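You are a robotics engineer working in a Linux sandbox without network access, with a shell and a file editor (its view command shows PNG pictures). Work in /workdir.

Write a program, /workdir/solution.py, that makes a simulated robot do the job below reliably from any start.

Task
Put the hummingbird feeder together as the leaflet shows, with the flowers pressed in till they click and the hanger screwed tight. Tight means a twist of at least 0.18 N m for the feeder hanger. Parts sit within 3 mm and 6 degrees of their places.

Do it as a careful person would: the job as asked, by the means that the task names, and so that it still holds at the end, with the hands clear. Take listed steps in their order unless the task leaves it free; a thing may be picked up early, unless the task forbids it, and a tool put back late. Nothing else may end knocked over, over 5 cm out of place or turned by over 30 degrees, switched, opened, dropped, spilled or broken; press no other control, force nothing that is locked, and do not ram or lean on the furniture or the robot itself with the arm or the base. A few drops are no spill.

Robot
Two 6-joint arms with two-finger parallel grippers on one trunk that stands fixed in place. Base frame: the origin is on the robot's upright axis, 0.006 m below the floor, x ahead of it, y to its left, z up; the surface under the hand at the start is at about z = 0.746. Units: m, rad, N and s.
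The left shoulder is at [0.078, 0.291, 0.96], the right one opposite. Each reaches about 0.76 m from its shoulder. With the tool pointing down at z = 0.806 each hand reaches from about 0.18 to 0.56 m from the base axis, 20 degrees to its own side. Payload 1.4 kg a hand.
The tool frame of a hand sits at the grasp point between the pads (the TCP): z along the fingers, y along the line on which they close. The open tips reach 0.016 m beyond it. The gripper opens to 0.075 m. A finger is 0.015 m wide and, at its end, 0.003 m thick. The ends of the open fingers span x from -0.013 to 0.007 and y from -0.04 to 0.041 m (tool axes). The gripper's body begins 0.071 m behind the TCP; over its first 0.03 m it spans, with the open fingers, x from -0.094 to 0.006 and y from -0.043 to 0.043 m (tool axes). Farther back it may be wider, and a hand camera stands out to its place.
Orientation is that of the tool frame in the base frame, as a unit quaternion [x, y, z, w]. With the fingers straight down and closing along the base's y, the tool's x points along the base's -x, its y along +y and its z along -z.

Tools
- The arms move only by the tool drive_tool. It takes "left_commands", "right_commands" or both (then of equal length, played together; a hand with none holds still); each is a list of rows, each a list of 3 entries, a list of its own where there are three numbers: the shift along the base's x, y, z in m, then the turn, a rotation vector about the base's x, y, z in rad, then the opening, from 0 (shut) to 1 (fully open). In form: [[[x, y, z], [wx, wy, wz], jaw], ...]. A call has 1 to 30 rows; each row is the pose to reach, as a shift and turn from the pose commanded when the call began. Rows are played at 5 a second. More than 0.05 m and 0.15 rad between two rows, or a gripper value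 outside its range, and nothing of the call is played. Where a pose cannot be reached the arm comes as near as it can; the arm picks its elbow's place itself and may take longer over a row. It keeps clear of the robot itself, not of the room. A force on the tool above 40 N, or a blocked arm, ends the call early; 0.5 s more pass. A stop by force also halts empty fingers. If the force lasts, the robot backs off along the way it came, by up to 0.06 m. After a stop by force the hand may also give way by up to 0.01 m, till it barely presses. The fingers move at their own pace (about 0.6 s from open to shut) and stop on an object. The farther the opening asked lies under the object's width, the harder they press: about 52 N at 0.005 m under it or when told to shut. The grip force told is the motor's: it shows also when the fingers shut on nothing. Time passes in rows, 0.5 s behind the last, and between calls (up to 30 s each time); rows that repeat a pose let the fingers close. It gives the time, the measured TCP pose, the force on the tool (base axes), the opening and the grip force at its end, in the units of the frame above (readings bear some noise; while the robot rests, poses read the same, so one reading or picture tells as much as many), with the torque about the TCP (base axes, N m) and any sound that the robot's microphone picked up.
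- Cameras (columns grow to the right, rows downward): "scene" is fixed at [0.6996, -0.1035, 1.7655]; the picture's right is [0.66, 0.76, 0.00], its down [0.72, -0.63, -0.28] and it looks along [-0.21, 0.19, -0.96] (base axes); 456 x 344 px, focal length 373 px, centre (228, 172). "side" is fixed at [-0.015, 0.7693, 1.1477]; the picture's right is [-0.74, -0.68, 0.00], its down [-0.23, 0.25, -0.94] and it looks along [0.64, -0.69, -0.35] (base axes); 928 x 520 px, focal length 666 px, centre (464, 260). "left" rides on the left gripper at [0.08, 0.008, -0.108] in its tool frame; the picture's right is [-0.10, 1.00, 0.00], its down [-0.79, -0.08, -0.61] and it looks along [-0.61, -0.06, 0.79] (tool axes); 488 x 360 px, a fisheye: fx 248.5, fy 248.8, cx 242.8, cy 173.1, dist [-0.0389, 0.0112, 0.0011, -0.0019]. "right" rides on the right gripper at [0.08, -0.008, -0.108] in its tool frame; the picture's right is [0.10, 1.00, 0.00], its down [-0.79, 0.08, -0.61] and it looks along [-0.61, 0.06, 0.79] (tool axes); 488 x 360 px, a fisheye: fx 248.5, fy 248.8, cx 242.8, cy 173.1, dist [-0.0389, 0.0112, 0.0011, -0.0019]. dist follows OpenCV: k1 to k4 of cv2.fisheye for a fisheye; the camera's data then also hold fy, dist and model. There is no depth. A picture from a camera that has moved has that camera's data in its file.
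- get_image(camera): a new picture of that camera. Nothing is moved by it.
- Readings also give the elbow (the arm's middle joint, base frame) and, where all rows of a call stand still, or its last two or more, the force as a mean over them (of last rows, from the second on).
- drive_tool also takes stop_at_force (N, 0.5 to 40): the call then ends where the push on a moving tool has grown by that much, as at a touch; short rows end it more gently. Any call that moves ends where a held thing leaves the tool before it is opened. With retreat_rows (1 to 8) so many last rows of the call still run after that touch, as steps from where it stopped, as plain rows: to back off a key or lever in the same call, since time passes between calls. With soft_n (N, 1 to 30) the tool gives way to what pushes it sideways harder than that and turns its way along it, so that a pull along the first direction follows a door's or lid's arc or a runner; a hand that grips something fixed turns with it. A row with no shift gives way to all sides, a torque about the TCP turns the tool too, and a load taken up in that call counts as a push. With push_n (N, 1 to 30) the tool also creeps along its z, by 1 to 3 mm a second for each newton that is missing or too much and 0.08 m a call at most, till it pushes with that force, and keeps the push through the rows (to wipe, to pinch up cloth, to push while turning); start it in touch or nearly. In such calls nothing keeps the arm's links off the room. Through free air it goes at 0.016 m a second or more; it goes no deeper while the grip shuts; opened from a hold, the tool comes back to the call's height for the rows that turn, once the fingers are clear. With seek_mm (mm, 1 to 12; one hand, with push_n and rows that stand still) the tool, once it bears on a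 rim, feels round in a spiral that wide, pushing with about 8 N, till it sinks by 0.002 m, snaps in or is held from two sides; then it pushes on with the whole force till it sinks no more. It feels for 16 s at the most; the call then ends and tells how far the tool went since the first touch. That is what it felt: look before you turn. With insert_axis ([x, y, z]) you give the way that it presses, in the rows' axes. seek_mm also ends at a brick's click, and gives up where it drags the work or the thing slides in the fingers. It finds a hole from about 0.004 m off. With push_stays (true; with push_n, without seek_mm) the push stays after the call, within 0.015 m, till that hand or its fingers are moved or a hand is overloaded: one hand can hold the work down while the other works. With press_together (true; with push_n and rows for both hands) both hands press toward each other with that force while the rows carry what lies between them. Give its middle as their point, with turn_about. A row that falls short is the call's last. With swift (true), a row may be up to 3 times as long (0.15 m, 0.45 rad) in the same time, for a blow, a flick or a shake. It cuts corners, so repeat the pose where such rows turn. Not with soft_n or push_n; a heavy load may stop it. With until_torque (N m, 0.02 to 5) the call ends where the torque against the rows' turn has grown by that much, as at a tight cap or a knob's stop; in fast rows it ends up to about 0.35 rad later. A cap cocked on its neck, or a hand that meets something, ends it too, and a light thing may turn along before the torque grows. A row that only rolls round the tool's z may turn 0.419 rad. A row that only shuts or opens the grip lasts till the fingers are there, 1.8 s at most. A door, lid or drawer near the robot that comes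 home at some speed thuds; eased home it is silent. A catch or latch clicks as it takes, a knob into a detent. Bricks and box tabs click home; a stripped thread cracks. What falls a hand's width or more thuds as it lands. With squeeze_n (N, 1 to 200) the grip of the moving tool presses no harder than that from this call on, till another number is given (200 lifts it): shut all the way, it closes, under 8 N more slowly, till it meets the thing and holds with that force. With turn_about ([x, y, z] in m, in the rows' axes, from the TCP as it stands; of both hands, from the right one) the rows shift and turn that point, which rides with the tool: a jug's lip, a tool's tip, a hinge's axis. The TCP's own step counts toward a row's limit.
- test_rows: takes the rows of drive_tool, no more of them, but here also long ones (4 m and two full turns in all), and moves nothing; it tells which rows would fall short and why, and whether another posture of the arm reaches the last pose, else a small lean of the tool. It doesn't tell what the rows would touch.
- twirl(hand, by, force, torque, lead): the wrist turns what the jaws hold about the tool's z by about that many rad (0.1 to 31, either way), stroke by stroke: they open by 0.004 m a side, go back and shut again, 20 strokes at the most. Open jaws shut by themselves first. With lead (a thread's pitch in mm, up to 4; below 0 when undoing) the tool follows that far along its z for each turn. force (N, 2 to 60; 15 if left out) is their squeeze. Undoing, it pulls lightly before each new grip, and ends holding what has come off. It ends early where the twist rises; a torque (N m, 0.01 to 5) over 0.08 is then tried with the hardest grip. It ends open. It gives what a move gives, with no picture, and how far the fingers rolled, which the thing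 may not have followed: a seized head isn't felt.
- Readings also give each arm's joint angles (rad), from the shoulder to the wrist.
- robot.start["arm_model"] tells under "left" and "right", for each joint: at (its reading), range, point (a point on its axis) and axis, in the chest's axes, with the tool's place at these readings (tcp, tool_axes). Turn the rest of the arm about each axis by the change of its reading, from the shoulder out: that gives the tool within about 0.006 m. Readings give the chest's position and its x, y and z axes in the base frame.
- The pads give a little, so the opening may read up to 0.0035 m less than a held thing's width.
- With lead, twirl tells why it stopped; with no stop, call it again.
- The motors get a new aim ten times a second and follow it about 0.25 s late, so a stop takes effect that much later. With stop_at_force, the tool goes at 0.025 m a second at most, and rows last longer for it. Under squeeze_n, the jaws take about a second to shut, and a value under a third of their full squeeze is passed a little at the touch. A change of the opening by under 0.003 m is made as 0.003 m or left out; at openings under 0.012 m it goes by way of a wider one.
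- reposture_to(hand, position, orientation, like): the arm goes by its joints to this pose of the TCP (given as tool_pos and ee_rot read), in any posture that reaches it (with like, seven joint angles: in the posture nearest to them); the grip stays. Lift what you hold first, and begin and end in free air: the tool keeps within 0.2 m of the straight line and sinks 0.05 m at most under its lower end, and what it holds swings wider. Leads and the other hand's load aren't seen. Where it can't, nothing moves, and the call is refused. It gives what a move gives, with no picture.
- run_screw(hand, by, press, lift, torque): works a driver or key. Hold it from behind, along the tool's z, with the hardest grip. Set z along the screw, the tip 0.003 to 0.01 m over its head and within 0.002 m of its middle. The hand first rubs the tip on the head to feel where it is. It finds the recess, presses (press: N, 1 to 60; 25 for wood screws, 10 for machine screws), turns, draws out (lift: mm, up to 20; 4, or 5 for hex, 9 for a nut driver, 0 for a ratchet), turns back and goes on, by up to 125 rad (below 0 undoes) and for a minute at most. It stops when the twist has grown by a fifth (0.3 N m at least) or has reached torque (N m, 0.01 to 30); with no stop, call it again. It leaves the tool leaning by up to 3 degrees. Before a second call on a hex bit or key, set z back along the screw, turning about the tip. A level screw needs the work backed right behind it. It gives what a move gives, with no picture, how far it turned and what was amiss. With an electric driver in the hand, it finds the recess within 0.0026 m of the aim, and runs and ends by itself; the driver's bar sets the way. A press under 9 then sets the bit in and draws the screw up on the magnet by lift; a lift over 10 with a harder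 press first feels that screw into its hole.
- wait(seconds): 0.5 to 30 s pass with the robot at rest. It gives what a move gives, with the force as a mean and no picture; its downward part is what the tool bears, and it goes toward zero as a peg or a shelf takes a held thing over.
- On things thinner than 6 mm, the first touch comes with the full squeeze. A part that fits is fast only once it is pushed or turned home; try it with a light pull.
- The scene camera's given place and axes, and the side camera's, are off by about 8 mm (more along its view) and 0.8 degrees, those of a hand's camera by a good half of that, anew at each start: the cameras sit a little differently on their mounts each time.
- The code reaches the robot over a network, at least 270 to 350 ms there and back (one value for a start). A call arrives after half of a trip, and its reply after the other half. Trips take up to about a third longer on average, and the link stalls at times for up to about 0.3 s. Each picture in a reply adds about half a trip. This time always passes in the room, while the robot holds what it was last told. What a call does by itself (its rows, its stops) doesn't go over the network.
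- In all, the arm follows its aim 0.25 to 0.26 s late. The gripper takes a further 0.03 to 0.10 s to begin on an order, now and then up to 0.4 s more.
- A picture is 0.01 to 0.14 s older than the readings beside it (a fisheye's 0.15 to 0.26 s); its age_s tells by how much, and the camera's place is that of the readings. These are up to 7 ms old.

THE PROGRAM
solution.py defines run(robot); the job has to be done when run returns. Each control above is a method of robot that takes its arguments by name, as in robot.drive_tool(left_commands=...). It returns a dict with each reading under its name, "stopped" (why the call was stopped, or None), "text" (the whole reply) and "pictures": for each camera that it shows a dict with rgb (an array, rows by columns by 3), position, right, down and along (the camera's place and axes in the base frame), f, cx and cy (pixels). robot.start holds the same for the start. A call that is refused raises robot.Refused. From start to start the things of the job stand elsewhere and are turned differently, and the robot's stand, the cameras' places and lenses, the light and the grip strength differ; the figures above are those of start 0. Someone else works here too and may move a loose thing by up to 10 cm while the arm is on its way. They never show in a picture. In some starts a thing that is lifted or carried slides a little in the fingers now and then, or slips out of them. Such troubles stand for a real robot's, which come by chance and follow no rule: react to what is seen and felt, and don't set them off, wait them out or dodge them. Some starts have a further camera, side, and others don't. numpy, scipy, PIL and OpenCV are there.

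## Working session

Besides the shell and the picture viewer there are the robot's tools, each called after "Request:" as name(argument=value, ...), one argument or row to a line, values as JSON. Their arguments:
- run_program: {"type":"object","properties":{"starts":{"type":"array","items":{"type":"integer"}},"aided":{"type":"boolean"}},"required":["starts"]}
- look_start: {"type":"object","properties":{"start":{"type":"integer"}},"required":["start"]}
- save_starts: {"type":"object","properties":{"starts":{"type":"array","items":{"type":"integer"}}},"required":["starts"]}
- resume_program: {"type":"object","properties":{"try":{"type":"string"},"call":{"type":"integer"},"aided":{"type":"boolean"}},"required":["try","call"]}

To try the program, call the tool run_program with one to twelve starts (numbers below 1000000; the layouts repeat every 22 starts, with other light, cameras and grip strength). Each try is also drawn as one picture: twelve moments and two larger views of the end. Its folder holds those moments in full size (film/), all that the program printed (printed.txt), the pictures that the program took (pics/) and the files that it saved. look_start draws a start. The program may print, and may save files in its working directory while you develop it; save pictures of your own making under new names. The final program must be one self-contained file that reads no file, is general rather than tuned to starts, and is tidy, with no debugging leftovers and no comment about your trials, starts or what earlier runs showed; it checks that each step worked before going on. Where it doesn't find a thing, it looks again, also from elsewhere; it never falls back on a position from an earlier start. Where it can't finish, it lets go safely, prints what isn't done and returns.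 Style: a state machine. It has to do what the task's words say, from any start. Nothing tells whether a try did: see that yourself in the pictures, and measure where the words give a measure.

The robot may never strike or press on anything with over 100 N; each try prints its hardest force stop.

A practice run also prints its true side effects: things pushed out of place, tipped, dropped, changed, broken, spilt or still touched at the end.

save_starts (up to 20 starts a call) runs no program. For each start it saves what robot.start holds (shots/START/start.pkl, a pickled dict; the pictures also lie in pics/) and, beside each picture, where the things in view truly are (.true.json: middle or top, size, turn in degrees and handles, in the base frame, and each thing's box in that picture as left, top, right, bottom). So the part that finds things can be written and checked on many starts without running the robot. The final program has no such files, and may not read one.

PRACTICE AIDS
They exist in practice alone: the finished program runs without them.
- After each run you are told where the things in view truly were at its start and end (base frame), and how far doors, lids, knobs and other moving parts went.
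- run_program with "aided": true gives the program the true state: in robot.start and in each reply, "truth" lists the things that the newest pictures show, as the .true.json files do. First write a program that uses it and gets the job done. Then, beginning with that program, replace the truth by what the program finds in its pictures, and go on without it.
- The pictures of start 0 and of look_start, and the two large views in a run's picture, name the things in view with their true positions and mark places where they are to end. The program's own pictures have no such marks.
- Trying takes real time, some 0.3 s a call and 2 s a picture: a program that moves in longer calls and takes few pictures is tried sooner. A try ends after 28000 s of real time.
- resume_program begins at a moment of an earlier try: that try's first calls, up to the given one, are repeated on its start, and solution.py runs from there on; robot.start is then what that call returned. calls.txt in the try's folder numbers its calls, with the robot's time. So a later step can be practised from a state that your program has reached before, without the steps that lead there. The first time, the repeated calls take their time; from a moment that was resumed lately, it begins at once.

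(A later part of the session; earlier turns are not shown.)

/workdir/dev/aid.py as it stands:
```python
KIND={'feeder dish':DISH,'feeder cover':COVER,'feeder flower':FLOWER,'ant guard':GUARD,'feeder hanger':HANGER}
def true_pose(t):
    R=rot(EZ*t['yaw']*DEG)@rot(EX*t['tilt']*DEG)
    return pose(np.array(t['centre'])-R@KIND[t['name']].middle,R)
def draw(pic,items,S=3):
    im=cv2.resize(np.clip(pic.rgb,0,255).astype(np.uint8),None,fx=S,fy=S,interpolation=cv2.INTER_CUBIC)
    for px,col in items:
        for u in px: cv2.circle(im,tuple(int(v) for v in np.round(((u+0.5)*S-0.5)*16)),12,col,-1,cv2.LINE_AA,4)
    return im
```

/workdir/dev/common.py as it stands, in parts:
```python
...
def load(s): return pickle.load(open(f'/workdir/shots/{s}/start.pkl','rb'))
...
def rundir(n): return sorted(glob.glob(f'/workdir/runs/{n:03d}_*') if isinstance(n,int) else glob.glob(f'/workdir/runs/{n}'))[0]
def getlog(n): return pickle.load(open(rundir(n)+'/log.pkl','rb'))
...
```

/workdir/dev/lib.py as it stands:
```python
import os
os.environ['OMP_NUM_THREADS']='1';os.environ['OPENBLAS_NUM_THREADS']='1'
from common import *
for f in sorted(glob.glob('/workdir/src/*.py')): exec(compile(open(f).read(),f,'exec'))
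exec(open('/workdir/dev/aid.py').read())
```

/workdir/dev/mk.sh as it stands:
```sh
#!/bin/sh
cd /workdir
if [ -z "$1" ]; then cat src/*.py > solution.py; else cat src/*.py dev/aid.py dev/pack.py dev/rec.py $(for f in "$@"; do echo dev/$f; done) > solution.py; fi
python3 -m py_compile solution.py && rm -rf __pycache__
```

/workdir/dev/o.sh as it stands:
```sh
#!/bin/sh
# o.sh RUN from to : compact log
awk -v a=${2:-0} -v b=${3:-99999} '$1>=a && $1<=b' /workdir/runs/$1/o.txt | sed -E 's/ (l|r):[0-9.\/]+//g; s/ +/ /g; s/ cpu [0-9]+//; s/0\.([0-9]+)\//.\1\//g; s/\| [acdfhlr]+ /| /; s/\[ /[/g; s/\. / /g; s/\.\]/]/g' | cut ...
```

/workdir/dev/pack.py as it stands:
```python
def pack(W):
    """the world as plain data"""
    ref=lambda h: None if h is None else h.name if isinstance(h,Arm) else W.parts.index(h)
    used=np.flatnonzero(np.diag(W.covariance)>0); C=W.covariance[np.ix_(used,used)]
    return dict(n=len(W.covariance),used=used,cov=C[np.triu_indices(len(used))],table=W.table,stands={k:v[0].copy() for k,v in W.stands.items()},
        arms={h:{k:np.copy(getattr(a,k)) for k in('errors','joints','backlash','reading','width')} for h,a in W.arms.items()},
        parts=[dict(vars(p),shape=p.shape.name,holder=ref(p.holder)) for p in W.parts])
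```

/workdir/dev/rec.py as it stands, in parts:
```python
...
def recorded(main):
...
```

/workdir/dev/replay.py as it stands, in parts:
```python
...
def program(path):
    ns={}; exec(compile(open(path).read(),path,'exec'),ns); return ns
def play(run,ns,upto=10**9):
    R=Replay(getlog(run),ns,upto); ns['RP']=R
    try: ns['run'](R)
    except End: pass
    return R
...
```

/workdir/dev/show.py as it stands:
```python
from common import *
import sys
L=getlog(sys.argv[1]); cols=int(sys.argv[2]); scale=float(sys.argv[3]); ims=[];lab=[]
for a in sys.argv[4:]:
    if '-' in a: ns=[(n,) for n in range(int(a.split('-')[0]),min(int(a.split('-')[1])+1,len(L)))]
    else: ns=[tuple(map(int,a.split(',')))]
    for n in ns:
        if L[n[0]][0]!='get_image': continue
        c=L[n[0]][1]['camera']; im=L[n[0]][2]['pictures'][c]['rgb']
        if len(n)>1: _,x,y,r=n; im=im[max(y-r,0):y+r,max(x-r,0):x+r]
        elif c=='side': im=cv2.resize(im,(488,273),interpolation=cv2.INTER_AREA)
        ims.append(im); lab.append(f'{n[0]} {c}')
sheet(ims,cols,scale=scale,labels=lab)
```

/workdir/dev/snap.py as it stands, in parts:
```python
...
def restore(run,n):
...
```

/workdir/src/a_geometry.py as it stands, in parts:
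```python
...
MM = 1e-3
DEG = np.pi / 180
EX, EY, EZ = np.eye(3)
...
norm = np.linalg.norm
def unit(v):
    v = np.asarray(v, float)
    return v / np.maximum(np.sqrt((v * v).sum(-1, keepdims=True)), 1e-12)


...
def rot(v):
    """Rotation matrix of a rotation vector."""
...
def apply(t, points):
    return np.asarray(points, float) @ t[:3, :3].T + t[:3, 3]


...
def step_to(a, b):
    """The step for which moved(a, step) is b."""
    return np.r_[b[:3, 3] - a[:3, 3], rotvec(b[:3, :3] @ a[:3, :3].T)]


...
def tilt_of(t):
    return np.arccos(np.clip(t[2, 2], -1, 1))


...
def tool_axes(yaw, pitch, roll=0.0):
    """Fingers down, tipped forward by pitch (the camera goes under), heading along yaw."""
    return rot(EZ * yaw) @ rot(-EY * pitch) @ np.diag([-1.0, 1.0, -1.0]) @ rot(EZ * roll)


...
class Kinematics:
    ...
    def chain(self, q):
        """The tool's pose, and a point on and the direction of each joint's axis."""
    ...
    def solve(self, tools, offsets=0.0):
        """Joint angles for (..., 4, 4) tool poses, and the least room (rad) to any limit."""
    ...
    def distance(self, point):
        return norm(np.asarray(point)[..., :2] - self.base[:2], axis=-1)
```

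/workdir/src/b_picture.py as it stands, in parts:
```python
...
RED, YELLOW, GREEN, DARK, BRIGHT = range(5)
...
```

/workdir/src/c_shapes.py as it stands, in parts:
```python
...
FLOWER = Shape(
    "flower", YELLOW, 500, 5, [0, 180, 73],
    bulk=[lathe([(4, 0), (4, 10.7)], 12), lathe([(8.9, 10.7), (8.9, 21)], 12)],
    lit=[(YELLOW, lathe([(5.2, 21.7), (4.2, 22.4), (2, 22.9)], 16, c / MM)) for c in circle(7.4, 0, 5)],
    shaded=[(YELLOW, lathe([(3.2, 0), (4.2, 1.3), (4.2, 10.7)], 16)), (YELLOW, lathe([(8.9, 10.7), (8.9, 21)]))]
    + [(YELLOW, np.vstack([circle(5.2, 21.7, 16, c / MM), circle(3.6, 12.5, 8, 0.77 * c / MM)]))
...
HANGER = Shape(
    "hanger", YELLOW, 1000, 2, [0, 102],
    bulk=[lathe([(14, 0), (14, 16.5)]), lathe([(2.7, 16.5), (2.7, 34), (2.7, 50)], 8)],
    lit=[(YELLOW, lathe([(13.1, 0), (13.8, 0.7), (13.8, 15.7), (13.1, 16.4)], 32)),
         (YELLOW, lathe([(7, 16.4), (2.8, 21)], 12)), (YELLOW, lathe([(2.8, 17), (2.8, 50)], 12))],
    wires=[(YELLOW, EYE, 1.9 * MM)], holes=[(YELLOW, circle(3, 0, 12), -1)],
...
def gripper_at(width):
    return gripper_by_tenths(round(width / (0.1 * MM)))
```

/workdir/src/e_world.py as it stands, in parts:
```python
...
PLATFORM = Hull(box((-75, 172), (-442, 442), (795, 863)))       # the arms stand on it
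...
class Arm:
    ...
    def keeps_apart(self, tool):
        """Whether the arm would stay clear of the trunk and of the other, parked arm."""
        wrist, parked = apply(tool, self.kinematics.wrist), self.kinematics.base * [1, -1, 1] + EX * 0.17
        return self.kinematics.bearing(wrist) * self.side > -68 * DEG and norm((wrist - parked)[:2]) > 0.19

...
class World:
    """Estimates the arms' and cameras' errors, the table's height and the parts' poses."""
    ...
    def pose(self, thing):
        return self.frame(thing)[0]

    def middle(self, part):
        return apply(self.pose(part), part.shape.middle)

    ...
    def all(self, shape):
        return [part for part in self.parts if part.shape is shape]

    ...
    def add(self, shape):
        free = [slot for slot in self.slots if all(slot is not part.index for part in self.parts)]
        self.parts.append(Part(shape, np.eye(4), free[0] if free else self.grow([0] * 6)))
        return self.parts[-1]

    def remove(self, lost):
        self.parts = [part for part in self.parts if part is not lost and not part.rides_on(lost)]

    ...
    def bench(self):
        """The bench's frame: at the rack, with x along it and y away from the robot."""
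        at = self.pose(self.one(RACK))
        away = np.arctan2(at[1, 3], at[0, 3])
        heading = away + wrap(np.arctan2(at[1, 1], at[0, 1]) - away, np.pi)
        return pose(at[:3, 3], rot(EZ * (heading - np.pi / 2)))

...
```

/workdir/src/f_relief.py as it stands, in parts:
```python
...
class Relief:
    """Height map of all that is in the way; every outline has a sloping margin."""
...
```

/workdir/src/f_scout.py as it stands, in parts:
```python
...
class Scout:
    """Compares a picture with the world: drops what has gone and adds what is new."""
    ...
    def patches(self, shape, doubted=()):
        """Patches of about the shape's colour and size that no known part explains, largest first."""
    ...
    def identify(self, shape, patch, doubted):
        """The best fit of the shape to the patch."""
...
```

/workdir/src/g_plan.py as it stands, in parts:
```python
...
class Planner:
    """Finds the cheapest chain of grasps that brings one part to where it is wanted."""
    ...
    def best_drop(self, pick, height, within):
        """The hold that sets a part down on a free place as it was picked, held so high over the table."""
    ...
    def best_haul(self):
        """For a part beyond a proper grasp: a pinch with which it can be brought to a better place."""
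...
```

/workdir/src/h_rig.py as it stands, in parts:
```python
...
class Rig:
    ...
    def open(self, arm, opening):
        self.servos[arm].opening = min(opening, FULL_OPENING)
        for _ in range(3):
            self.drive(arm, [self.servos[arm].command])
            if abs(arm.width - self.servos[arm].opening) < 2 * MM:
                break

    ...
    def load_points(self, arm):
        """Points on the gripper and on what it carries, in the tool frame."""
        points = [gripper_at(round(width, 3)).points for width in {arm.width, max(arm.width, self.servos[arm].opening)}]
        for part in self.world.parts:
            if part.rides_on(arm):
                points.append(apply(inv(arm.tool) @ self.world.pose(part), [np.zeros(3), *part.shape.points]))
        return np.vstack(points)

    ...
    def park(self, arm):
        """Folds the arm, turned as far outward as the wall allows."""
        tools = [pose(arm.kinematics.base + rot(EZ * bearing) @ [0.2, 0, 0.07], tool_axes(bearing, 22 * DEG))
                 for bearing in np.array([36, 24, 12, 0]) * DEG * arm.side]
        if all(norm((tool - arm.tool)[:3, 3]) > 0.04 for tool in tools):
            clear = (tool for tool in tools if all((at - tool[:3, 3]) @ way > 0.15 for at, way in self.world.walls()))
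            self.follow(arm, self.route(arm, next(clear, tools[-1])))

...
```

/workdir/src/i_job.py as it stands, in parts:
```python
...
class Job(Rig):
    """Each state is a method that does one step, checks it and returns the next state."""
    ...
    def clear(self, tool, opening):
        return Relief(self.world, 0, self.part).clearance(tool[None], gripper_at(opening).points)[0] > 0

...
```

```bash
cd /workdir/dev && grep -n -i "hanger\| h[0-9]" ../runs/030_start108/o.txt | cut -c1-220 | head -30; python3 show.py 030_start108 3 1 309 313 355 2>&1 | tail -3
cat > t26.py <<'E'
from snap import *
J,P=restore('030_start130',237); W=J.world
part=[p for p in W.parts if isinstance(p.holder,Arm)][0]; arm=part.holder; J.part=part; J.arm=arm
J0,P0=restore('030_start130',208); W0=J0.world; p0=min(W0.all(FLOWER),key=lambda p:norm(W0.middle(p)-W.middle(part)))
pick=Planner(W0,p0).best_haul(); print(pick)
pick=pick._replace(arm=arm); J.servos[arm].opening=0
pts=apply(pick.tool,J.load_points(arm)); height=pick.point[2]-pts[:,2].min(); print(height, pick.point[2]-W0.table, pts[:,2].argmin(),len(pts))
for e in (0,2,4,6): print(e,Planner(W,part).best_drop(pick,height+e*MM,np.inf))
E
python3 t26.py
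```

```text
82:72 adopt? hanger 0.70 [466 -374 745] 48
83:72 scout right l72 r70 c79 a78 f63 f67 h46! | miss  -
99:85 scout right l71 d88 C61 a81 h0! | miss  [425 -168 864] t0 e[4 1 -0] T1
100:87 look d71 l69 C67 a58 h0! | [424 -168 844] t1 e[4 1 0] T1
101:90 look d72 l69 C67 a60 h0! f69 | [424 -169 844] t0 e[4 1 1] T1
107:100 look d74 l72 C85 a70 h0! | [427 -166 783] t0 e[4 1 0] T0
111:103 adopt? hanger 0.78 [183 -448 760] 66
114:103 scout right l72 d69 r63 f90 a69 F81 f61 h86 f66 | miss  [265 -338 758] t0 e[4 0 2] T0
117:106 look l72 d73 r66 f87 F82 a71 h70 f61 | [265 -338 756] t0 e[4 -0 0] T0
118:109 look l67 d77 r75 f85 F73 a72 h60! f71 f60 | [265 -338 756] t0 e[4 -0 0] T0
120:113 look l69 d69 r70 f88 F76 a73 f75 h86 f63 | [264 -338 787] t2 e[4 1 0] T0
272:307 == APPROACH hanger cpu 111 t 604
273:309 scout right r76 d84 c88 H5! f54 | miss  [181 -446 756] t76 e[8 -18 2] T102
274:309 removed hanger [181 -481 747]
275:309 !! SETBACK approach the hanger is not where it was
276:309 pinch hanger r [181 -473 752] y-25 p-10 t0 r0 g20 c2.2
277:309 == RECOVER hanger cpu 125 t 611
280:313 == SEARCH hanger cpu 126 t 630
283:317 == SEARCH hanger cpu 126 t 638
285:320 == SEARCH hanger cpu 127 t 644
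287:323 == SEARCH hanger cpu 128 t 654
289:325 == SEARCH hanger cpu 128 t 657
291:327 == SEARCH hanger cpu 129 t 661
293:329 == SEARCH hanger cpu 129 t 664
295:331 == SEARCH hanger cpu 129 t 669
297:333 == SEARCH hanger cpu 129 t 672
299:335 == SEARCH hanger cpu 130 t 676
302:339 == SEARCH hanger cpu 130 t 683
304:341 == SEARCH hanger cpu 131 t 687
306:343 == SEARCH hanger cpu 131 t 694
Hold(point=array([0.7273, 0.0173, 0.7557]), yaw=np.float64(-0.051815992827216495), pitch=1.0122909661567112, tilt=0, grip=Grip(height=0.015, width=np.float64(0.024), ahead=np.float64(0.0), depth=np.float64(0.0125)), roll=np.float64(-0.767944870877505), cost=np.float64(9.852288937774475), arm=<lib.Arm object at 0x7f088333f9d0>, gap=np.float64(0.009000000000000001))
0.014195681469075572 0.01953712273938457 1 921
0 None
2 None
4 None
6 Hold(point=array([0.38  , 0.    , 0.7563]), yaw=np.float64(-0.7533175751975268), pitch=1.0122909661567112, tilt=0, grip=Grip(height=0.015, width=np.float64(0.024), ahead=np.float64(0.0), depth=np.float64(0.0125)), roll=np.float64(-0.767944870877505), cost=np.float64(2.586729242196381), arm=<lib.Arm object at 0x7f08830cc590>, gap=np.float64(0.009000000000000001))
```

View /workdir/dev/a.png

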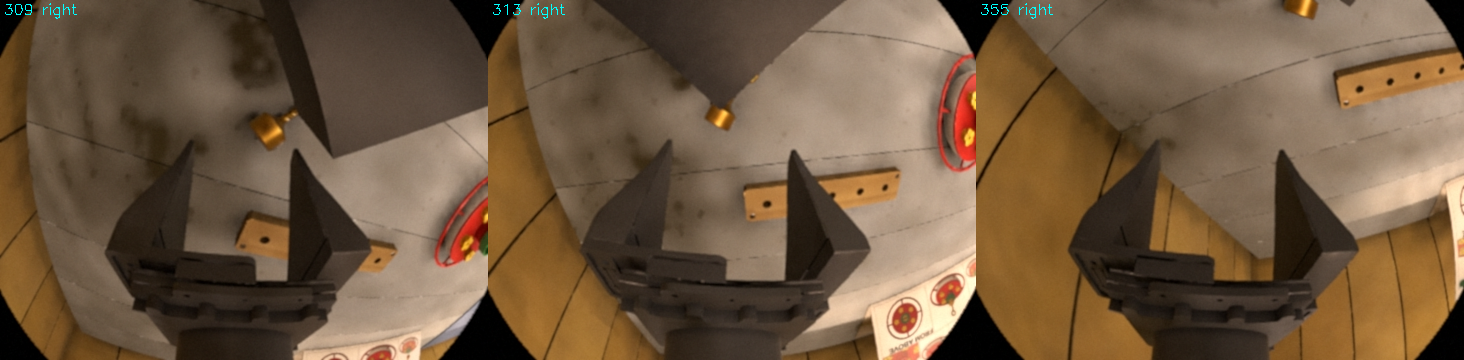

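```bash
cd /workdir/dev && grep -n "BENCH_TOP\|^WALL" ../src/*.py; cat > t27.py <<'E'
from snap import *
for run,n in (('030_start108',309),('030_start108',313),('030_start108',355),('030_start108',103),('030_start108',113),('030_start64',65)):
    J,P=restore(run,n); W=J.world
    for h in W.all(HANGER): W.remove(h)
    W.fallen.add(HANGER)
    S=Scout(W,P)
    print(n,'patches',[(p.place.round(3),round(p.radius,3)) for p in S.patches(FLOWER)], 'bench',((np.array([.18,-.47])-W.bench()[:2,3])@W.bench()[:2,:2]).round(3))
    for p in S.patches(FLOWER):
        f=S.identify(HANGER,p,[]); print('   ',f.support,f.good,f.trace.share,apply(f.pose,HANGER.middle).round(3),tilt_of(f.pose)/DEG)
        W.fallen.clear();f=S.identify(HANGER,p,[]); print('   ',f.support,f.good,f.trace.share,apply(f.pose,HANGER.middle).round(3),tilt_of(f.pose)/DEG);W.fallen.add(HANGER)
    print(P.mask[YELLOW].sum())
E
python3 t27.py; ./o.sh 030_start108 0 84; cat ../src/d_fit.py
```

```text
../src/c_shapes.py:209:BENCH_TOP = np.array([[-860, -330], [370, 530]]) * MM
../src/c_shapes.py:210:WALL = 395 * MM
../src/e_world.py:303:        return ((local > BENCH_TOP[0] + inset) & (local < BENCH_TOP[1] - inset)).all(-1)
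309 patches [(array([ 0.182, -0.446,  0.758]), 0.02)] bench [ 0.136 -0.1  ]
    0.7946812310433742 True 0.4968152866242038 [ 0.182 -0.427  0.74 ] 100.05251206719842
    0.6879174296305662 True 0.4880952380952381 [ 0.177 -0.427  0.753] 101.47223851477794
17045
313 patches [] bench [ 0.136 -0.1  ]
30134
355 patches [(array([ 0.186, -0.455,  0.758]), 0.014)] bench [ 0.136 -0.1  ]
    0.8744259290454951 True 0.24161073825503357 [ 0.178 -0.428  0.753] 102.27409389990507
    0.8744259290454951 True 0.24161073825503357 [ 0.178 -0.428  0.753] 102.27409389990507
67298
103 patches [(array([ 0.179, -0.432,  0.759]), 0.053)] bench [ 0.136 -0.1  ]
    0.7933109293463658 True 1.0 [ 0.183 -0.447  0.76 ] 66.84050378580432
    0.6526212320903547 True 1.0 [ 0.177 -0.428  0.753] 101.9294788086198
36269
113 patches [(array([ 0.178, -0.433,  0.759]), 0.056)] bench [ 0.136 -0.1  ]
    0.8102834017602689 True 1.0 [ 0.176 -0.429  0.752] 101.77554208528444
    0.8102834017602689 True 1.0 [ 0.176 -0.429  0.752] 101.77554208528444
34550
65 patches [(array([ 0.183, -0.44 ,  0.766]), 0.028)] bench [ 0.136 -0.103]
    0.8230903324065695 True 0.577922077922078 [ 0.179 -0.428  0.76 ] 102.18407384616138
    0.8230903324065695 True 0.577922077922078 [ 0.179 -0.428  0.76 ] 102.18407384616138
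23080
0 == SURVEY t 0
1 adopt? leaflet 0.82 [812 -332 899] 1
1 adopt? rack 0.79 [351 -427 759] 0
1 adopt? cover 0.95 [723 -215 764] 0
1 adopt? dish 0.89 [432 -169 793] 0
1 scout scene l81 r79 c96 d89 | miss ahf -
4 scout scene l80 r74 d91 c96 | miss ahf -
10 adopt? ant guard 0.59 [543 -272 756] 0
10 scout left c89 l86 d84 r69 a36! | miss hf -
12 adopt? ant guard 0.66 [542 -272 756] 1
12 adopt? flower 0.79 [293 -248 759] 0
12 adopt? flower 0.65 [267 -342 760] 0
12 scout left l83 d88 r68 a65 f83 f66 | miss hf -
14 adopt? ant guard 0.69 [542 -271 754] 0
14 scout left l83 d76 r71 c82 a68 f90 f77 | miss hf -
22 adopt? cover 0.66 [716 -216 761] 0
22 adopt? ant guard 0.62 [540 -268 753] 1
22 adopt? flower 0.65 [325 -375 756] 0
22 scout right a64 r71 d84 c66 f80 f73 f66 | miss hf -
24 adopt? flower 0.84 [454 -381 756] 0
24 scout right l70 d84 c88 a73 f84 | miss hf -
26 adopt? ant guard 0.71 [540 -268 753] 1
26 scout right l69 r69 d86 c70 a68 f72 f70 | miss hf -
26 == SEARCH t 63
28 adopt? cover 0.63 [714 -215 761] 0
28 adopt? ant guard 0.81 [542 -267 753] 0
28 scout right l88 r65 d90 c63 a85 f73 f71 f76 f58 | miss hf -
28 == SEARCH t 68
30 adopt? ant guard 0.81 [540 -265 751] 1
30 adopt? flower 0.68 [532 -499 756] 0
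30 scout right l81 c90 a81 f70 | miss h -
30 == SEARCH t 73
32 scout scene l80 r77 d90 c95 a88 | miss h -
34 scout left d81 r90 | miss h -
34 == SEARCH t 85
37 adopt? flower 0.63 [265 -339 757] 0
37 scout right r75 d87 c61 a45! f61 f74 | miss h -
37 == SEARCH t 92
39 scout right l76 r65 d94 c73 a68 f69 f72 f76 f50 | miss h -
39 == SEARCH t 96
42 scout left d80 r64 c80 f79 | miss h -
42 == SEARCH t 104
44 scout left l79 c72 | miss h -
44 == SEARCH t 108
46 adopt? ant guard 0.82 [537 -270 754] 0
46 scout left l80 d84 c71 a76 | miss h -
46 == SEARCH t 112
48 scout left | miss h -
48 == SEARCH t 116
50 adopt? cover 0.61 [716 -213 761] 1
50 scout left l76 d87 c57 | miss h -
50 == SEARCH t 120
52 scout left | miss h -
52 == SEARCH t 123
54 scout left | miss h -
54 == SEARCH t 127
56 scout scene l80 r77 d90 c96 a83 | miss h -
58 adopt? cover 0.65 [712 -214 761] 0
58 adopt? ant guard 0.68 [541 -270 753] 1
58 adopt? flower 0.66 [291 -244 756] 0
58 scout right l74 r80 d81 c63 a69 f64 f55 | miss h -
58 == SEARCH t 135
60 adopt? flower 0.66 [265 -339 756] 0
60 adopt? flower 0.69 [291 -244 757] 0
60 scout right r76 d87 c63 a42! f66 f67 | miss h -
60 == SEARCH t 141
62 scout right l78 d83 c91 | miss h -
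62 == SEARCH t 153
64 scout right l77 d95 c88 a97! | miss h -
64 == SEARCH t 157
66 scout right r75 d84 c85 a70 f72 f58 | miss h -
66 == SEARCH t 161
68 adopt? ant guard 0.65 [540 -267 750] 0
68 scout right l87 c91 a66 f75 | miss h -
68 == SEARCH t 165
70 adopt? cover 0.65 [714 -216 761] 0
70 adopt? flower 0.64 [265 -338 756] 0
70 adopt? flower 0.65 [291 -244 756] 0
70 adopt? flower 0.59 [325 -375 757] 0
70 scout right r75 d84 c59 a84 f63 f68 f57 f58 | miss h -
70 == SEARCH t 170
72 adopt? hanger 0.70 [466 -374 745] 48
72 scout right l72 r70 c79 a78 f63 f67 h46! | miss -
72 == SEARCH t 181
72 known c[718 -215 760] t0 e[5 0 -0] T0; a[538 -269 754] t0 e[5 0 1] T0; f[291 -244 757] t0 e[4 0 1] T0; f[265 -338 757] t0 e[4 -0 1] T0; f[325 -375 757] t0 e[4 1 1] T0; f[455 -381 757] t0 
72 == CHOOSE t 181
73 scout scene l80 r78 d92 c96 a78 | miss -
73 == APPROACH cover t 181
75 scout right l69 C89 | miss [718 -214 760] t0 e[5 1 -0] T0
75 pick cover r [718 -215 768] y15 p45 t0 r0 g20 c0.8
75 == GRASP cover t 196
77 look l70 C78 | [718 -214 760] t0 e[5 1 -0] T0
79 look l71 C80 | [718 -214 760] t0 e[5 1 -0] T0
81 shut [29.9] 57.1
83 look l74 C70 | [713 -214 780] t1 e[4 1 1] T1
83 == CARRY cover t 210
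83 goal r [425 -168 795] y15 p45 t-0 r0 g20 c2.6 INSERT
83 == INSERT cover t 210
# ---------------------------------------------------------------------------
# Fitting a shape's outline to a picture
# ---------------------------------------------------------------------------
class Trace:
    """The visible outline of a shape at a pose, in a picture."""

    def __init__(self, picture, shape, at, hidden):
        eye = picture.pose[:3, 3]
        points, out, colours = shape.outline(apply(inv(at), eye), picture.focal[0])
        points, out = apply(at, points), out @ at[:3, :3].T
        px = picture.pixels(points)
        keep = picture.shows(px)
        keep[keep] = ~hidden(points[keep])
        self.share = keep.mean() if len(keep) else 0.0
        self.points, out, self.colours, self.px = points[keep], out[keep], colours[keep], px[keep]
        shift = np.stack([picture.pixels(self.points + 1e-5 * e) - self.px for e in np.eye(3)], -1) * 1e5
        tangent = np.einsum("nij,nj->ni", shift, cross(self.points - eye, out))
        self.normals = unit(tangent[:, ::-1] * [1, -1])
        lever = self.points - apply(at, shape.middle)
        self.motion = np.concatenate([shift, cross(lever[:, None], shift)], -1)   # pixels per step

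    def __len__(self):
        return len(self.px)


class Fit:
    """The step (shift, and turn about its middle) that lays a shape on its edges in a picture.

    spread is the step's covariance beforehand.  A new fit has only been searched for coarsely,
    which gives its promise.  Once it is finished, information and pull are what the edges say
    about the step, and support is the share of the visible outline that found its edge.
    """

    def __init__(self, picture, shape, at, spread, hidden):
        self.picture, self.shape, self.start, self.spread, self.hidden = picture, shape, at, spread, hidden
        self.step, self.pose = np.zeros(6), at
        self.promise, self.support, self.surprise = 0.0, 0.0, 0.0
        self.trace = Trace(picture, shape, at, hidden)
        self.share = self.trace.share
        if len(self.trace) >= 10:
            self.search()

    def finish(self):
        reach = np.sqrt((self.trace.motion @ self.spread * self.trace.motion).sum((1, 2)).max(initial=0))
        for reach in (9, 6) * int(reach > 14) + (6, 4) * int(reach > 5) + (3, 2, 2):
            if len(self.trace) >= 10:
                self.trace = Trace(self.picture, self.shape, self.pose, self.hidden)
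            if len(self.trace) < 10:
                self.support = 0.0
                break
            self.refine(reach)
        return self

    @staticmethod
    def best(fits, count):
        """Finishes so many of the most promising fits and returns the best of them."""
        chosen = sorted(fits, key=lambda fit: -fit.promise)[:count]
        return max((fit.finish() for fit in chosen), key=lambda fit: fit.merit)

    @property
    def good(self):
        return self.support > 0.48 and self.surprise < 25 and (self.share > 0.3 or len(self.trace) > 45)

    @property
    def proof(self):
        return self.support * self.trace.share

    @property
    def merit(self):
        """Support, made comparable between a flower's sides: its face has fine edges that are easily missed."""
        facing = self.shape is FLOWER and unit((self.picture.pose - self.pose)[:3, 3]) @ self.pose[:3, 2] > 0.3
        return self.support + 0.125 * facing

    def take(self, step):
        self.step = step
        self.pose = moved(turned(self.start, step[3:], apply(self.start, self.shape.middle)), step[:3])

    def search(self):
        """Try all likely shifts across the picture."""
        trace, some = self.trace, slice(None, None, 1 + len(self.trace) // 90)
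        mean = trace.motion.mean(0)
        across = mean @ self.spread @ mean.T
        span = np.minimum(3.5 * np.sqrt(np.diag(across)), 60) // 1.5
        shifts = 1.5 * np.stack(np.meshgrid(*(np.arange(-s, s + 1) for s in span)), -1).reshape(-1, 2)
        scaled = shifts @ np.linalg.inv(across)
        cost = (scaled * shifts).sum(1)
        steps = scaled[cost < 13] @ mean @ self.spread
        px = trace.px[some] + np.einsum("nij,kj->kni", trace.motion[some], steps)
        total = -0.015 * px.shape[1] * cost[cost < 13]
        for colour in np.unique(trace.colours[some]):
            mine = trace.colours[some] == colour
            image, out = self.picture.score[colour], 1.5 * trace.normals[some][mine]
            total += np.tanh((sample(image, px[:, mine] - out) - sample(image, px[:, mine] + out)) / 30).sum(1)
        self.take(steps[total.argmax()])
        self.promise = total.max() / (px.shape[1] + 10)

    def refine(self, reach):
        trace = self.trace
        offset, strength = self.picture.edges(trace.px, trace.normals, trace.colours, reach)
        found = strength > np.maximum(2.5, 0.12 * np.percentile(strength, 75))
        rows = np.einsum("ni,nij->nj", trace.normals, trace.motion)
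        offset = offset + rows @ self.step
        step, swell = self.step, 0.0                 # swell: blur moves all edges in or out alike
        for _ in range(3):
            miss = offset - rows @ step - swell
            weight = found / (1 + (miss / (0.3 * reach))**2) * min(1, 60 / len(trace)) / 0.5**2
            total, mixed = weight.sum() + 1 / 0.25**2, weight @ rows
            self.information = rows.T @ (rows * weight[:, None]) - np.outer(mixed, mixed) / total
            self.pull = rows.T @ (weight * offset) - mixed * (weight @ offset) / total
            force = np.linalg.solve(np.eye(6) + self.information @ self.spread, self.pull)
            step = self.spread @ force
            swell = weight @ (offset - rows @ step) / total
        self.take(step)
        self.miss, self.surprise = offset - rows @ step - swell, step @ force
        tolerance = np.hypot(0.65, 0.3 * MM * norm(rows[:, :3], axis=1))
        self.support = (found * np.exp(-0.5 * (self.miss / tolerance)**2)).mean()
```

```bash
cd /workdir/dev && cat replay.py; cat > t28.py <<'E'
import replay,sys,io,contextlib
from lib import rundir
import numpy as np
run=sys.argv[1]
ns=replay.program(rundir(run)+'/solution.py')
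bd=ns['Planner'].best_drop
class Stop(BaseException): pass
def g(s,pick,height,within):
    r=bd(s,pick,height,within)
    print('drop',ns['RP'].i,round(height,4),within,ns['hs'](pick),'->',ns['hs'](r),file=sys.stderr)
    if r is None and within==np.inf:
        for e in (1,2,4): print(e,ns['hs'](bd(s,pick,height+e*1e-3,within)),file=sys.stderr)
        raise Stop
    return r
ns['Planner'].best_drop=g
try:
    with contextlib.redirect_stdout(io.StringIO()): replay.play(run,ns)
except Stop: pass
E
(timeout 550 python3 t28.py 030_start46 2>&1 | tail -8) & (timeout 550 python3 t28.py 030_start130 2>&1 | tail -8); wait
```

```text
"""replay.py RUN [solution]: runs a program against a recorded log (tolerant of differing drive counts)."""
import os
os.environ['OMP_NUM_THREADS']='1';os.environ['OPENBLAS_NUM_THREADS']='1'
from common import *
import sys
class End(BaseException): pass
class Replay:
    replay=True
    class Refused(Exception): pass
    def __init__(s,L,ns,upto=10**9):
        s.L=L; s.i=0; s.start=L[0][2]; s.last=dict(s.start,stopped=None); s.ns=ns; s.upto=upto; s.W=None
        init=ns['World'].__init__
        def hook(w,st): init(w,st); s.W=s.W or w
        ns['World'].__init__=hook
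    def step(s):
        s.i+=1
        if s.i>=min(len(s.L),s.upto+1): raise End()
        return s.L[s.i]
    def get_image(s,camera):
        while True:
            n,k,r=s.step()
            if n=='get_image':
                if k['camera']==camera: return r
            elif not isinstance(r,str): s.W.read(r); s.last=r
    def drive_tool(s,**k):
        if s.i+1>=len(s.L) or s.L[s.i+1][0]!='get_image':
            r=s.step()[2]
            if isinstance(r,str): raise s.Refused(r)
            s.last=r
        return s.last
    wait=drive_tool
def program(path):
    ns={}; exec(compile(open(path).read(),path,'exec'),ns); return ns
def play(run,ns,upto=10**9):
    R=Replay(getlog(run),ns,upto); ns['RP']=R
    try: ns['run'](R)
    except End: pass
    return R
if __name__=='__main__':
    play(sys.argv[1],program(sys.argv[3] if len(sys.argv)>3 else '/workdir/solution.py'),int(sys.argv[2]) if len(sys.argv)>2 else 10**9)
drop 196 0.019 0.668032155659051 r [742 -75 767] y26 p56 t0 r-28 g20 c6.7 -> r [510 -110 767] y23 p56 t0 r-28 g20 c-0.1
drop 213 0.0155 inf r [742 -75 767] y26 p56 t0 r-28 g20 c6.7 -> None
1 r [510 -110 764] y23 p56 t0 r-28 g9 c2.4
2 r [510 -110 765] y23 p56 t0 r-28 g16 c0.9
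4 r [510 -110 767] y23 p56 t0 r-28 g20 c-0.1
drop 204 0.019 0.6746953871134549 l [727 17 756] y-31 p58 t0 r36 g16 c8.1 -> l [380 0 755] y-43 p58 t0 r36 g9 c2.6
drop 237 0.0174 inf l [727 17 756] y-31 p58 t0 r36 g16 c8.1 -> None
1 l [380 0 755] y-43 p58 t0 r36 g9 c2.6
2 l [380 0 756] y-43 p58 t0 r36 g9 c2.6
4 l [380 0 758] y-43 p58 t0 r36 g20 c0.1
```

```bash
cd /workdir/dev && cat rec.py | head -50; cat > x_self.py <<'E'
def experiment(robot):
    J=Job(robot); W=J.world; rng=np.random.default_rng(int(abs(robot.start['left_tool_pos'][0])*1e4))
    for a in J.arms[::-1]: J.park(a)
    out=[]
    rel=Relief(W,0)
    for arm in J.arms:
        n=0
        while n<300:
            b=rng.uniform(-68,100)*DEG*arm.side; r=rng.uniform(.08,.36); z=rng.uniform(.76,1.05); p=rng.uniform(-40,65)*DEG; y=b+rng.choice([0,0,.3,1])*rng.uniform(-2,2)
            t=pose(np.r_[(arm.kinematics.base+r*rot(EZ*b)[:,0])[:2],z],tool_axes(y,p))
            q,room=arm.kinematics.solve(t)
            pts=apply(t,gripper_at(.075).points)
            if room<.02 or not arm.keeps_apart(t) or PLATFORM.distance(pts).min()<0: continue
            n+=1
            s=step_to(J.servos[arm].command,t)
            try: txt=robot.test_rows(**{arm.name+'_commands':[[s[:3].tolist(),s[3:].tolist(),1.0]]})['text']
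            except robot.Refused as e: txt='REF '+str(e)
            out.append((arm.name,t,q,txt))
    pickle.dump(out,open('self.pkl','wb'))
run=recorded(experiment)
E
./mk.sh trace.py x_self.py
```

```text
import pickle, time, traceback, sys
np.set_printoptions(precision=2, suppress=True, linewidth=170)
class Recorder:
    def __init__(s, robot):
        s.r=robot; s.start=robot.start; s.Refused=robot.Refused; s.log=[('start',{},robot.start)]; s.last=robot.start; s.truth=[t for t in robot.start.get('truth',[]) if t['name'] in KIND]
    def __getattr__(s, name):
        def f(**k):
            try: r=getattr(s.r,name)(**k)
            except s.Refused as e:
                s.log.append((name,k,str(e))); raise
            s.log.append((name,k,r))
            if name!='get_image': s.last=r
            if r.get('truth'): s.truth=[t for t in r['truth'] if t['name'] in KIND]
            return r
        return f
OUT=None; REC=None
def say(*a):
    print(len(REC.log)-1,*a,file=OUT or sys.stdout,flush=True)
def recorded(main):
    def run(robot):
        global OUT,REC
        REC=Recorder(robot); live=getattr(robot,'replay',None) is not True
        if live: OUT=open('o.txt','w')
        try: main(REC)
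        except Exception:
            say(traceback.format_exc()); print(traceback.format_exc()[-200:])
        finally:
            if live: pickle.dump(REC.log,open('log.pkl','wb')); pickle.dump(SNAPS,open('snaps.pkl','wb')); OUT.close()
    return run
def extra(r):
    known=('t','text','pictures','truth','chest position','chest axes')
    return {k:v for k,v in r.items() if k not in known and not k.startswith(('left_','right_')) and 'allow' not in k and v is not None}
```

Request:
run_program(
  starts=[64,1],
  aided=true,
)

```text
start 64: the program ran to its end; ended at 217 s after 602 calls; force stops 0; side effects: none; picture: runs/031_start64/film.png
truly, at the start (base frame, m): feeder dish middle [0.421, -0.169, 0.787], turned -43.0 degrees; feeder cover middle [0.713, -0.215, 0.762], turned -164.0 degrees; ant guard middle [0.533, -0.269, 0.755], turned -146.0 degrees; feeder flower middle [0.45, -0.382, 0.758], turned 110.0 degrees; feeder flower middle [0.261, -0.339, 0.758], turned 77.0 degrees; feeder flower middle [0.287, -0.244, 0.758], turned 178.0 degrees; feeder flower middle [0.527, -0.499, 0.758], turned 16.0 degrees; feeder flower middle [0.32, -0.376, 0.758], turned -62.0 degrees; feeder hanger middle [0.173, -0.428, 0.756], turned -165.0 degrees
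truly, at the end (base frame, m): feeder dish middle [0.421, -0.169, 0.787], turned -43.0 degrees; feeder cover middle [0.713, -0.215, 0.762], turned -164.0 degrees; ant guard middle [0.533, -0.269, 0.755], turned -146.0 degrees; feeder flower middle [0.45, -0.382, 0.758], turned 110.0 degrees; feeder flower middle [0.261, -0.339, 0.758], turned 77.0 degrees; feeder flower middle [0.287, -0.244, 0.758], turned 178.0 degrees; feeder flower middle [0.527, -0.499, 0.758], turned 16.0 degrees; feeder flower middle [0.32, -0.376, 0.758], turned -62.0 degrees; feeder hanger middle [0.173, -0.428, 0.756], turned -165.0 degrees

start 1: the program ran to its end; ended at 186 s after 602 calls; force stops 0; side effects: none; picture: runs/031_start1/film.png
truly, at the start (base frame, m): feeder dish middle [0.477, 0.077, 0.772], turned -88.0 degrees; feeder cover middle [0.49, 0.303, 0.747], turned -60.0 degrees; ant guard middle [0.425, -0.314, 0.74], turned -163.0 degrees; feeder flower middle [0.697, -0.206, 0.743], turned -32.0 degrees; feeder flower middle [0.57, -0.054, 0.743], turned -128.0 degrees; feeder flower middle [0.645, -0.03, 0.743], turned 26.0 degrees; feeder flower middle [0.65, -0.097, 0.743], turned 143.0 degrees; feeder flower middle [0.384, -0.239, 0.743], turned -129.0 degrees; feeder hanger middle [0.405, -0.104, 0.741], turned -45.0 degrees
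truly, at the end (base frame, m): feeder dish middle [0.477, 0.077, 0.772], turned -88.0 degrees; feeder cover middle [0.49, 0.303, 0.747], turned -60.0 degrees; ant guard middle [0.425, -0.314, 0.74], turned -163.0 degrees; feeder flower middle [0.697, -0.206, 0.743], turned -32.0 degrees; feeder flower middle [0.57, -0.054, 0.743], turned -128.0 degrees; feeder flower middle [0.645, -0.03, 0.743], turned 26.0 degrees; feeder flower middle [0.65, -0.097, 0.743], turned 143.0 degrees; feeder flower middle [0.384, -0.239, 0.743], turned -129.0 degrees; feeder hanger middle [0.405, -0.104, 0.741], turned -45.0 degrees
```

```bash
cd /workdir/dev && cat > t29.py <<'E'
from lib import *
import re,collections
D=pickle.load(open('../runs/031_start64/self.pkl','rb'))+pickle.load(open('../runs/031_start1/self.pkl','rb'))
C=collections.Counter(re.sub(r'[-0-9.]+','#',d[3]).replace('left','X').replace('right','X')[:260] for d in D)
for k,v in C.most_common(8): print(v,k)
W=World(getlog('031_start64')[0][2])
rows=[]
for h,t,q,txt in D:
    a=W.arms[h]; _,p,_=a.kinematics.chain(q); cam=apply(t,a.given_mount[:3,3])
    up=unit(p[2]-p[1]); s=np.clip((cam-p[1])@up,0,.26)
    d1=norm(cam-p[1]-s*up); d2=a.kinematics.distance(cam); pl=PLATFORM.distance(apply(t,gripper_at(.075).points)).min()
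    wr=apply(t,a.kinematics.wrist)
    rows.append(('short' in txt and 'no row' not in txt,d1,d2,pl,a.kinematics.distance(wr),wr[2],q[1],q[2],q[3],t[2,3],q[0]*a.side,PLATFORM.distance(wr[None])[0]))
R=np.array(rows); print(R[:,0].mean())
np.set_printoptions(precision=3,suppress=True,linewidth=160)
B=R[R[:,0]>0]; print(B[np.argsort(-B[:,2])][:45,1:])
E
python3 t29.py
```

```text
981 every row is in reach
117 X hand would fall short: row # (row #: the arm would meet the robot's body; short by # m and # rad; no clear posture reaches the last pose from here; it does with the tool turned by [#, #, #] rad about the base axes)
82 X hand would fall short: row # (row #: the arm would meet the robot's body; short by # m and # rad; another posture of the arm reaches the last pose)
17 X hand would fall short: row # (row #: the arm would meet the robot's body; short by # m and # rad; no clear posture reaches the last pose from here)
2 X hand would fall short: row # (row #: joint # at its end (# is at the shoulder); short by # m and # rad; another posture of the arm reaches the last pose)
1 X hand would fall short: row # (row #: joint #, # at its end (# is at the shoulder); short by # m and # rad; no clear posture reaches the last pose from here; it does with the tool turned by [#, #, #] rad about the base axes)
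0.1825
[[ 0.285  0.304  0.052  0.258  1.042  0.058  2.195  0.966  0.87   1.369  0.179]
 [ 0.278  0.29   0.076  0.243  1.126 -0.095  1.996  1.278  0.955  1.676  0.263]
 [ 0.26   0.275  0.1    0.305  1.02   0.198  2.136  0.602  0.853  1.581  0.164]
 [ 0.252  0.243  0.04   0.24   0.98   0.029  2.709 -0.557  0.866  1.982  0.117]
 [ 0.228  0.238  0.068  0.362  0.926  0.645  1.911  0.611  0.761 -1.559  0.22 ]
 [ 0.232  0.229  0.056  0.292  0.979  0.195  2.414 -0.118  0.82  -1.685  0.148]
 [ 0.257  0.227  0.019  0.237  0.944  0.195  2.74  -0.674  0.826 -0.77   0.081]
 [ 0.234  0.226  0.048  0.233  0.987 -0.011  2.756 -0.687  0.87  -1.394  0.124]
 [ 0.287  0.225  0.014  0.233  0.897  0.555  2.791 -1.274  0.78   1.248  0.079]
 [ 0.228  0.221  0.036  0.259  0.985  0.065  2.589 -0.339  0.842  1.208  0.122]
 [ 0.194  0.219  0.026  0.265  0.953  0.354  2.271  0.786  0.826 -1.944  0.105]
 [ 0.255  0.218  0.008  0.25   0.931  0.286  2.681 -0.64   0.788  0.792  0.068]
 [ 0.227  0.217  0.045  0.246  0.979  0.048  2.671 -0.492  0.843 -1.666  0.116]
 [ 0.235  0.215  0.038  0.216  0.966  0.062  2.855 -0.897  0.854  1.404  0.103]
 [ 0.151  0.212  0.051  0.345  0.904  0.816  1.781  1.207  0.8   -1.568  0.203]
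 [ 0.249  0.21   0.013  0.229  0.934  0.215  2.76  -0.627  0.805 -0.883  0.071]
 [ 0.207  0.207  0.033  0.247  1.002 -0.046  2.606 -0.251  0.858  1.742  0.139]
 [ 0.21   0.206  0.036  0.229  0.997 -0.095  2.718 -0.439  0.865 -1.575  0.134]
 [ 0.242  0.205  0.025  0.225  0.939  0.213  2.811 -0.843  0.809 -1.395  0.079]
 [ 0.2    0.202  0.031  0.295  0.977  0.234  2.322  0.198  0.807 -1.514  0.152]
 [ 0.205  0.201  0.028  0.251  0.991  0.006  2.594 -0.221  0.841 -1.408  0.128]
 [ 0.167  0.201  0.045  0.338  0.885  0.822  1.856  1.018  0.766  1.666  0.194]
 [ 0.193  0.196  0.027  0.239  1.012 -0.117  2.609 -0.164  0.866 -1.505  0.149]
 [ 0.225  0.195  0.024  0.21   0.956  0.079  2.87  -0.831  0.831  1.618  0.093]
 [ 0.226  0.195  0.022  0.262  0.931  0.296  2.541 -0.185  0.766  1.665  0.119]
 [ 0.145  0.192  0.019  0.315  0.923  0.666  1.958  1.111  0.814 -1.799  0.165]
 [ 0.214  0.191  0.017  0.217  0.966  0.018  2.808 -0.621  0.832  1.438  0.103]
 [ 0.245  0.187  0.004  0.205  0.916  0.295  2.874 -0.858  0.788 -1.43   0.061]
 [ 0.186  0.186  0.012  0.251  0.998 -0.011  2.542 -0.029  0.839  1.402  0.135]
 [ 0.169  0.178  0.05   0.118  1.102 -0.579  2.411  1.438  0.931  1.278  0.239]
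 [ 0.199  0.175  0.007  0.236  0.958  0.1    2.673 -0.299  0.8   -1.566  0.095]
 [ 0.183  0.174  0.005  0.19   0.998 -0.28   2.866 -0.458  0.873 -1.48   0.135]
 [ 0.173  0.17   0.011  0.293  0.931  0.435  2.252  0.449  0.765 -1.635  0.15 ]
 [ 0.159  0.168  0.025  0.193  1.037 -0.424  2.731 -0.114  0.905  1.507  0.174]
 [ 0.172  0.166  0.066  0.107  1.117 -0.66   2.381  1.451  0.946  1.819  0.254]
 [ 0.152  0.166  0.043  0.218  1.044 -0.297  2.578  0.119  0.891  1.418  0.181]
 [ 0.157  0.161  0.019  0.274  0.969  0.23   2.347  0.401  0.798  1.591  0.132]
 [ 0.137  0.156  0.067  0.242  1.047 -0.148  2.398  0.437  0.879  1.531  0.184]
 [ 0.135  0.153  0.006  0.29   0.932  0.515  2.143  0.855  0.793  1.083  0.114]
 [ 0.147  0.153  0.019  0.164  1.036 -0.604  2.842 -0.151  0.916  1.695  0.173]
 [ 0.132  0.151  0.066  0.169  1.081 -0.653  2.659  0.137  0.954  1.744  0.218]
 [ 0.132  0.151  0.095  0.23   1.081 -0.263  2.354  0.537  0.914 -1.62   0.218]
 [ 0.136  0.15   0.039  0.156  1.057 -0.713  2.794 -0.015  0.943  1.178  0.194]
 [ 0.152  0.148  0.006  0.242  0.964  0.132  2.504  0.287  0.792 -1.73   0.101]
 [ 0.127  0.142  0.034  0.277  0.947  0.403  2.23   0.766  0.797  1.67   0.133]]
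```

```bash
cd /workdir/dev && cat >> t29.py <<'E'
print('----')
bad=np.array(['no clear' in d[3] for d in D]); ok=np.array(['every row' in d[3] for d in D])
B=R[bad]; print(B[np.argsort(-B[:,2])][:25,1:])
for lo in np.arange(0,.16,.01):
    m=(R[:,2]>=lo)&(R[:,2]<lo+.01); print(round(lo,2),'ok',(m&ok).sum(),'bad',(m&bad).sum(),'other',(m&~ok&~bad).sum())
m=R[:,2]>.09
for lo in np.arange(0,.03,.004):
    k=m&(R[:,3]>=lo)&(R[:,3]<lo+.004); print('pl',round(lo,3),'ok',(k&ok).sum(),'bad',(k&bad).sum(),'other',(k&~ok&~bad).sum())
E
python3 t29.py | sed -n '/----/,$p'
```

```text
----
[[ 0.169  0.178  0.05   0.118  1.102 -0.579  2.411  1.438  0.931  1.278  0.239]
 [ 0.172  0.166  0.066  0.107  1.117 -0.66   2.381  1.451  0.946  1.819  0.254]
 [ 0.113  0.139  0.006  0.22   0.99   0.187  2.343  1.159  0.887 -2.236  0.127]
 [ 0.125  0.138  0.032  0.116  1.053 -0.48   2.577  1.376  0.91  -1.375  0.19 ]
 [ 0.123  0.134  0.011  0.116  1.045 -0.515  2.619  1.257  0.89  -0.337  0.182]
 [ 0.133  0.128  0.008  0.182  1.008 -0.367  2.779  0.005  0.855  1.468  0.145]
 [ 0.122  0.121  0.053  0.11   1.105 -0.702  2.444  1.277  0.933  0.169  0.242]
 [ 0.123  0.111  0.002  0.147  1.01  -0.615  2.91  -0.019  0.869  1.199  0.147]
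 [ 0.114  0.111  0.016  0.14   1.027 -0.728  2.884  0.069  0.891  1.219  0.164]
 [ 0.1    0.094  0.012  0.102  1.029 -1.099  2.971  0.195  0.912 -1.085  0.166]
 [ 0.072  0.091  0.07   0.109  1.086 -0.995  2.701  0.511  0.961  0.763  0.223]
 [ 0.079  0.086  0.043  0.138  1.044 -0.74   2.776  0.362  0.892  0.464  0.181]
 [ 0.089  0.086  0.01   0.168  1.008 -0.399  2.748  0.313  0.84  -1.199  0.145]
 [ 0.073  0.084  0.114  0.098  1.13  -1.031  2.55   0.594  1.006  0.376  0.267]
 [ 0.072  0.082  0.036  0.059  1.075 -0.998  2.629  1.335  0.916 -0.172  0.212]
 [ 0.062  0.079  0.009  0.199  1.046 -0.226  2.432  0.866  0.877  1.738  0.183]
 [ 0.067  0.079  0.046  0.123  1.057 -0.869  2.765  0.442  0.91   0.498  0.194]
 [ 0.089  0.078  0.019  0.173  0.992 -0.287  2.744  0.319  0.821  1.531  0.129]
 [ 0.063  0.076  0.012  0.2    1.057 -0.214  2.377  0.989  0.891  0.898  0.194]
 [ 0.06   0.076  0.034  0.136  1.064 -0.691  2.635  0.715  0.898 -0.15   0.201]
 [ 0.074  0.075  0.008  0.146  1.04  -0.371  2.56   1.13   0.887  2.212  0.177]
 [ 0.065  0.075  0.046  0.09   1.061 -1.165  2.833  0.457  0.936 -1.207  0.198]
 [ 0.07   0.075  0.015  0.124  1.04  -0.781  2.78   0.536  0.88  -1.517  0.177]
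 [ 0.053  0.073  0.049  0.127  1.083 -0.827  2.64   0.606  0.929 -0.594  0.22 ]
 [ 0.053  0.072  0.032  0.155  1.081 -0.602  2.536  0.729  0.913  1.04   0.218]]
0.0 ok 7 bad 9 other 0
0.01 ok 8 bad 17 other 0
0.02 ok 13 bad 14 other 0
0.03 ok 8 bad 22 other 0
0.04 ok 14 bad 20 other 0
0.05 ok 16 bad 10 other 0
0.06 ok 10 bad 15 other 1
0.07 ok 23 bad 13 other 0
0.08 ok 25 bad 4 other 7
0.09 ok 26 bad 2 other 11
0.1 ok 23 bad 0 other 5
0.11 ok 41 bad 2 other 6
0.12 ok 36 bad 2 other 8
0.13 ok 54 bad 3 other 2
0.14 ok 42 bad 0 other 4
0.15 ok 41 bad 0 other 5
pl 0.0 ok 8 bad 1 other 2
pl 0.004 ok 16 bad 1 other 7
pl 0.008 ok 14 bad 3 other 2
pl 0.012 ok 11 bad 1 other 4
pl 0.016 ok 18 bad 0 other 9
pl 0.02 ok 19 bad 0 other 4
pl 0.024 ok 27 bad 0 other 8
pl 0.028 ok 19 bad 1 other 5
```

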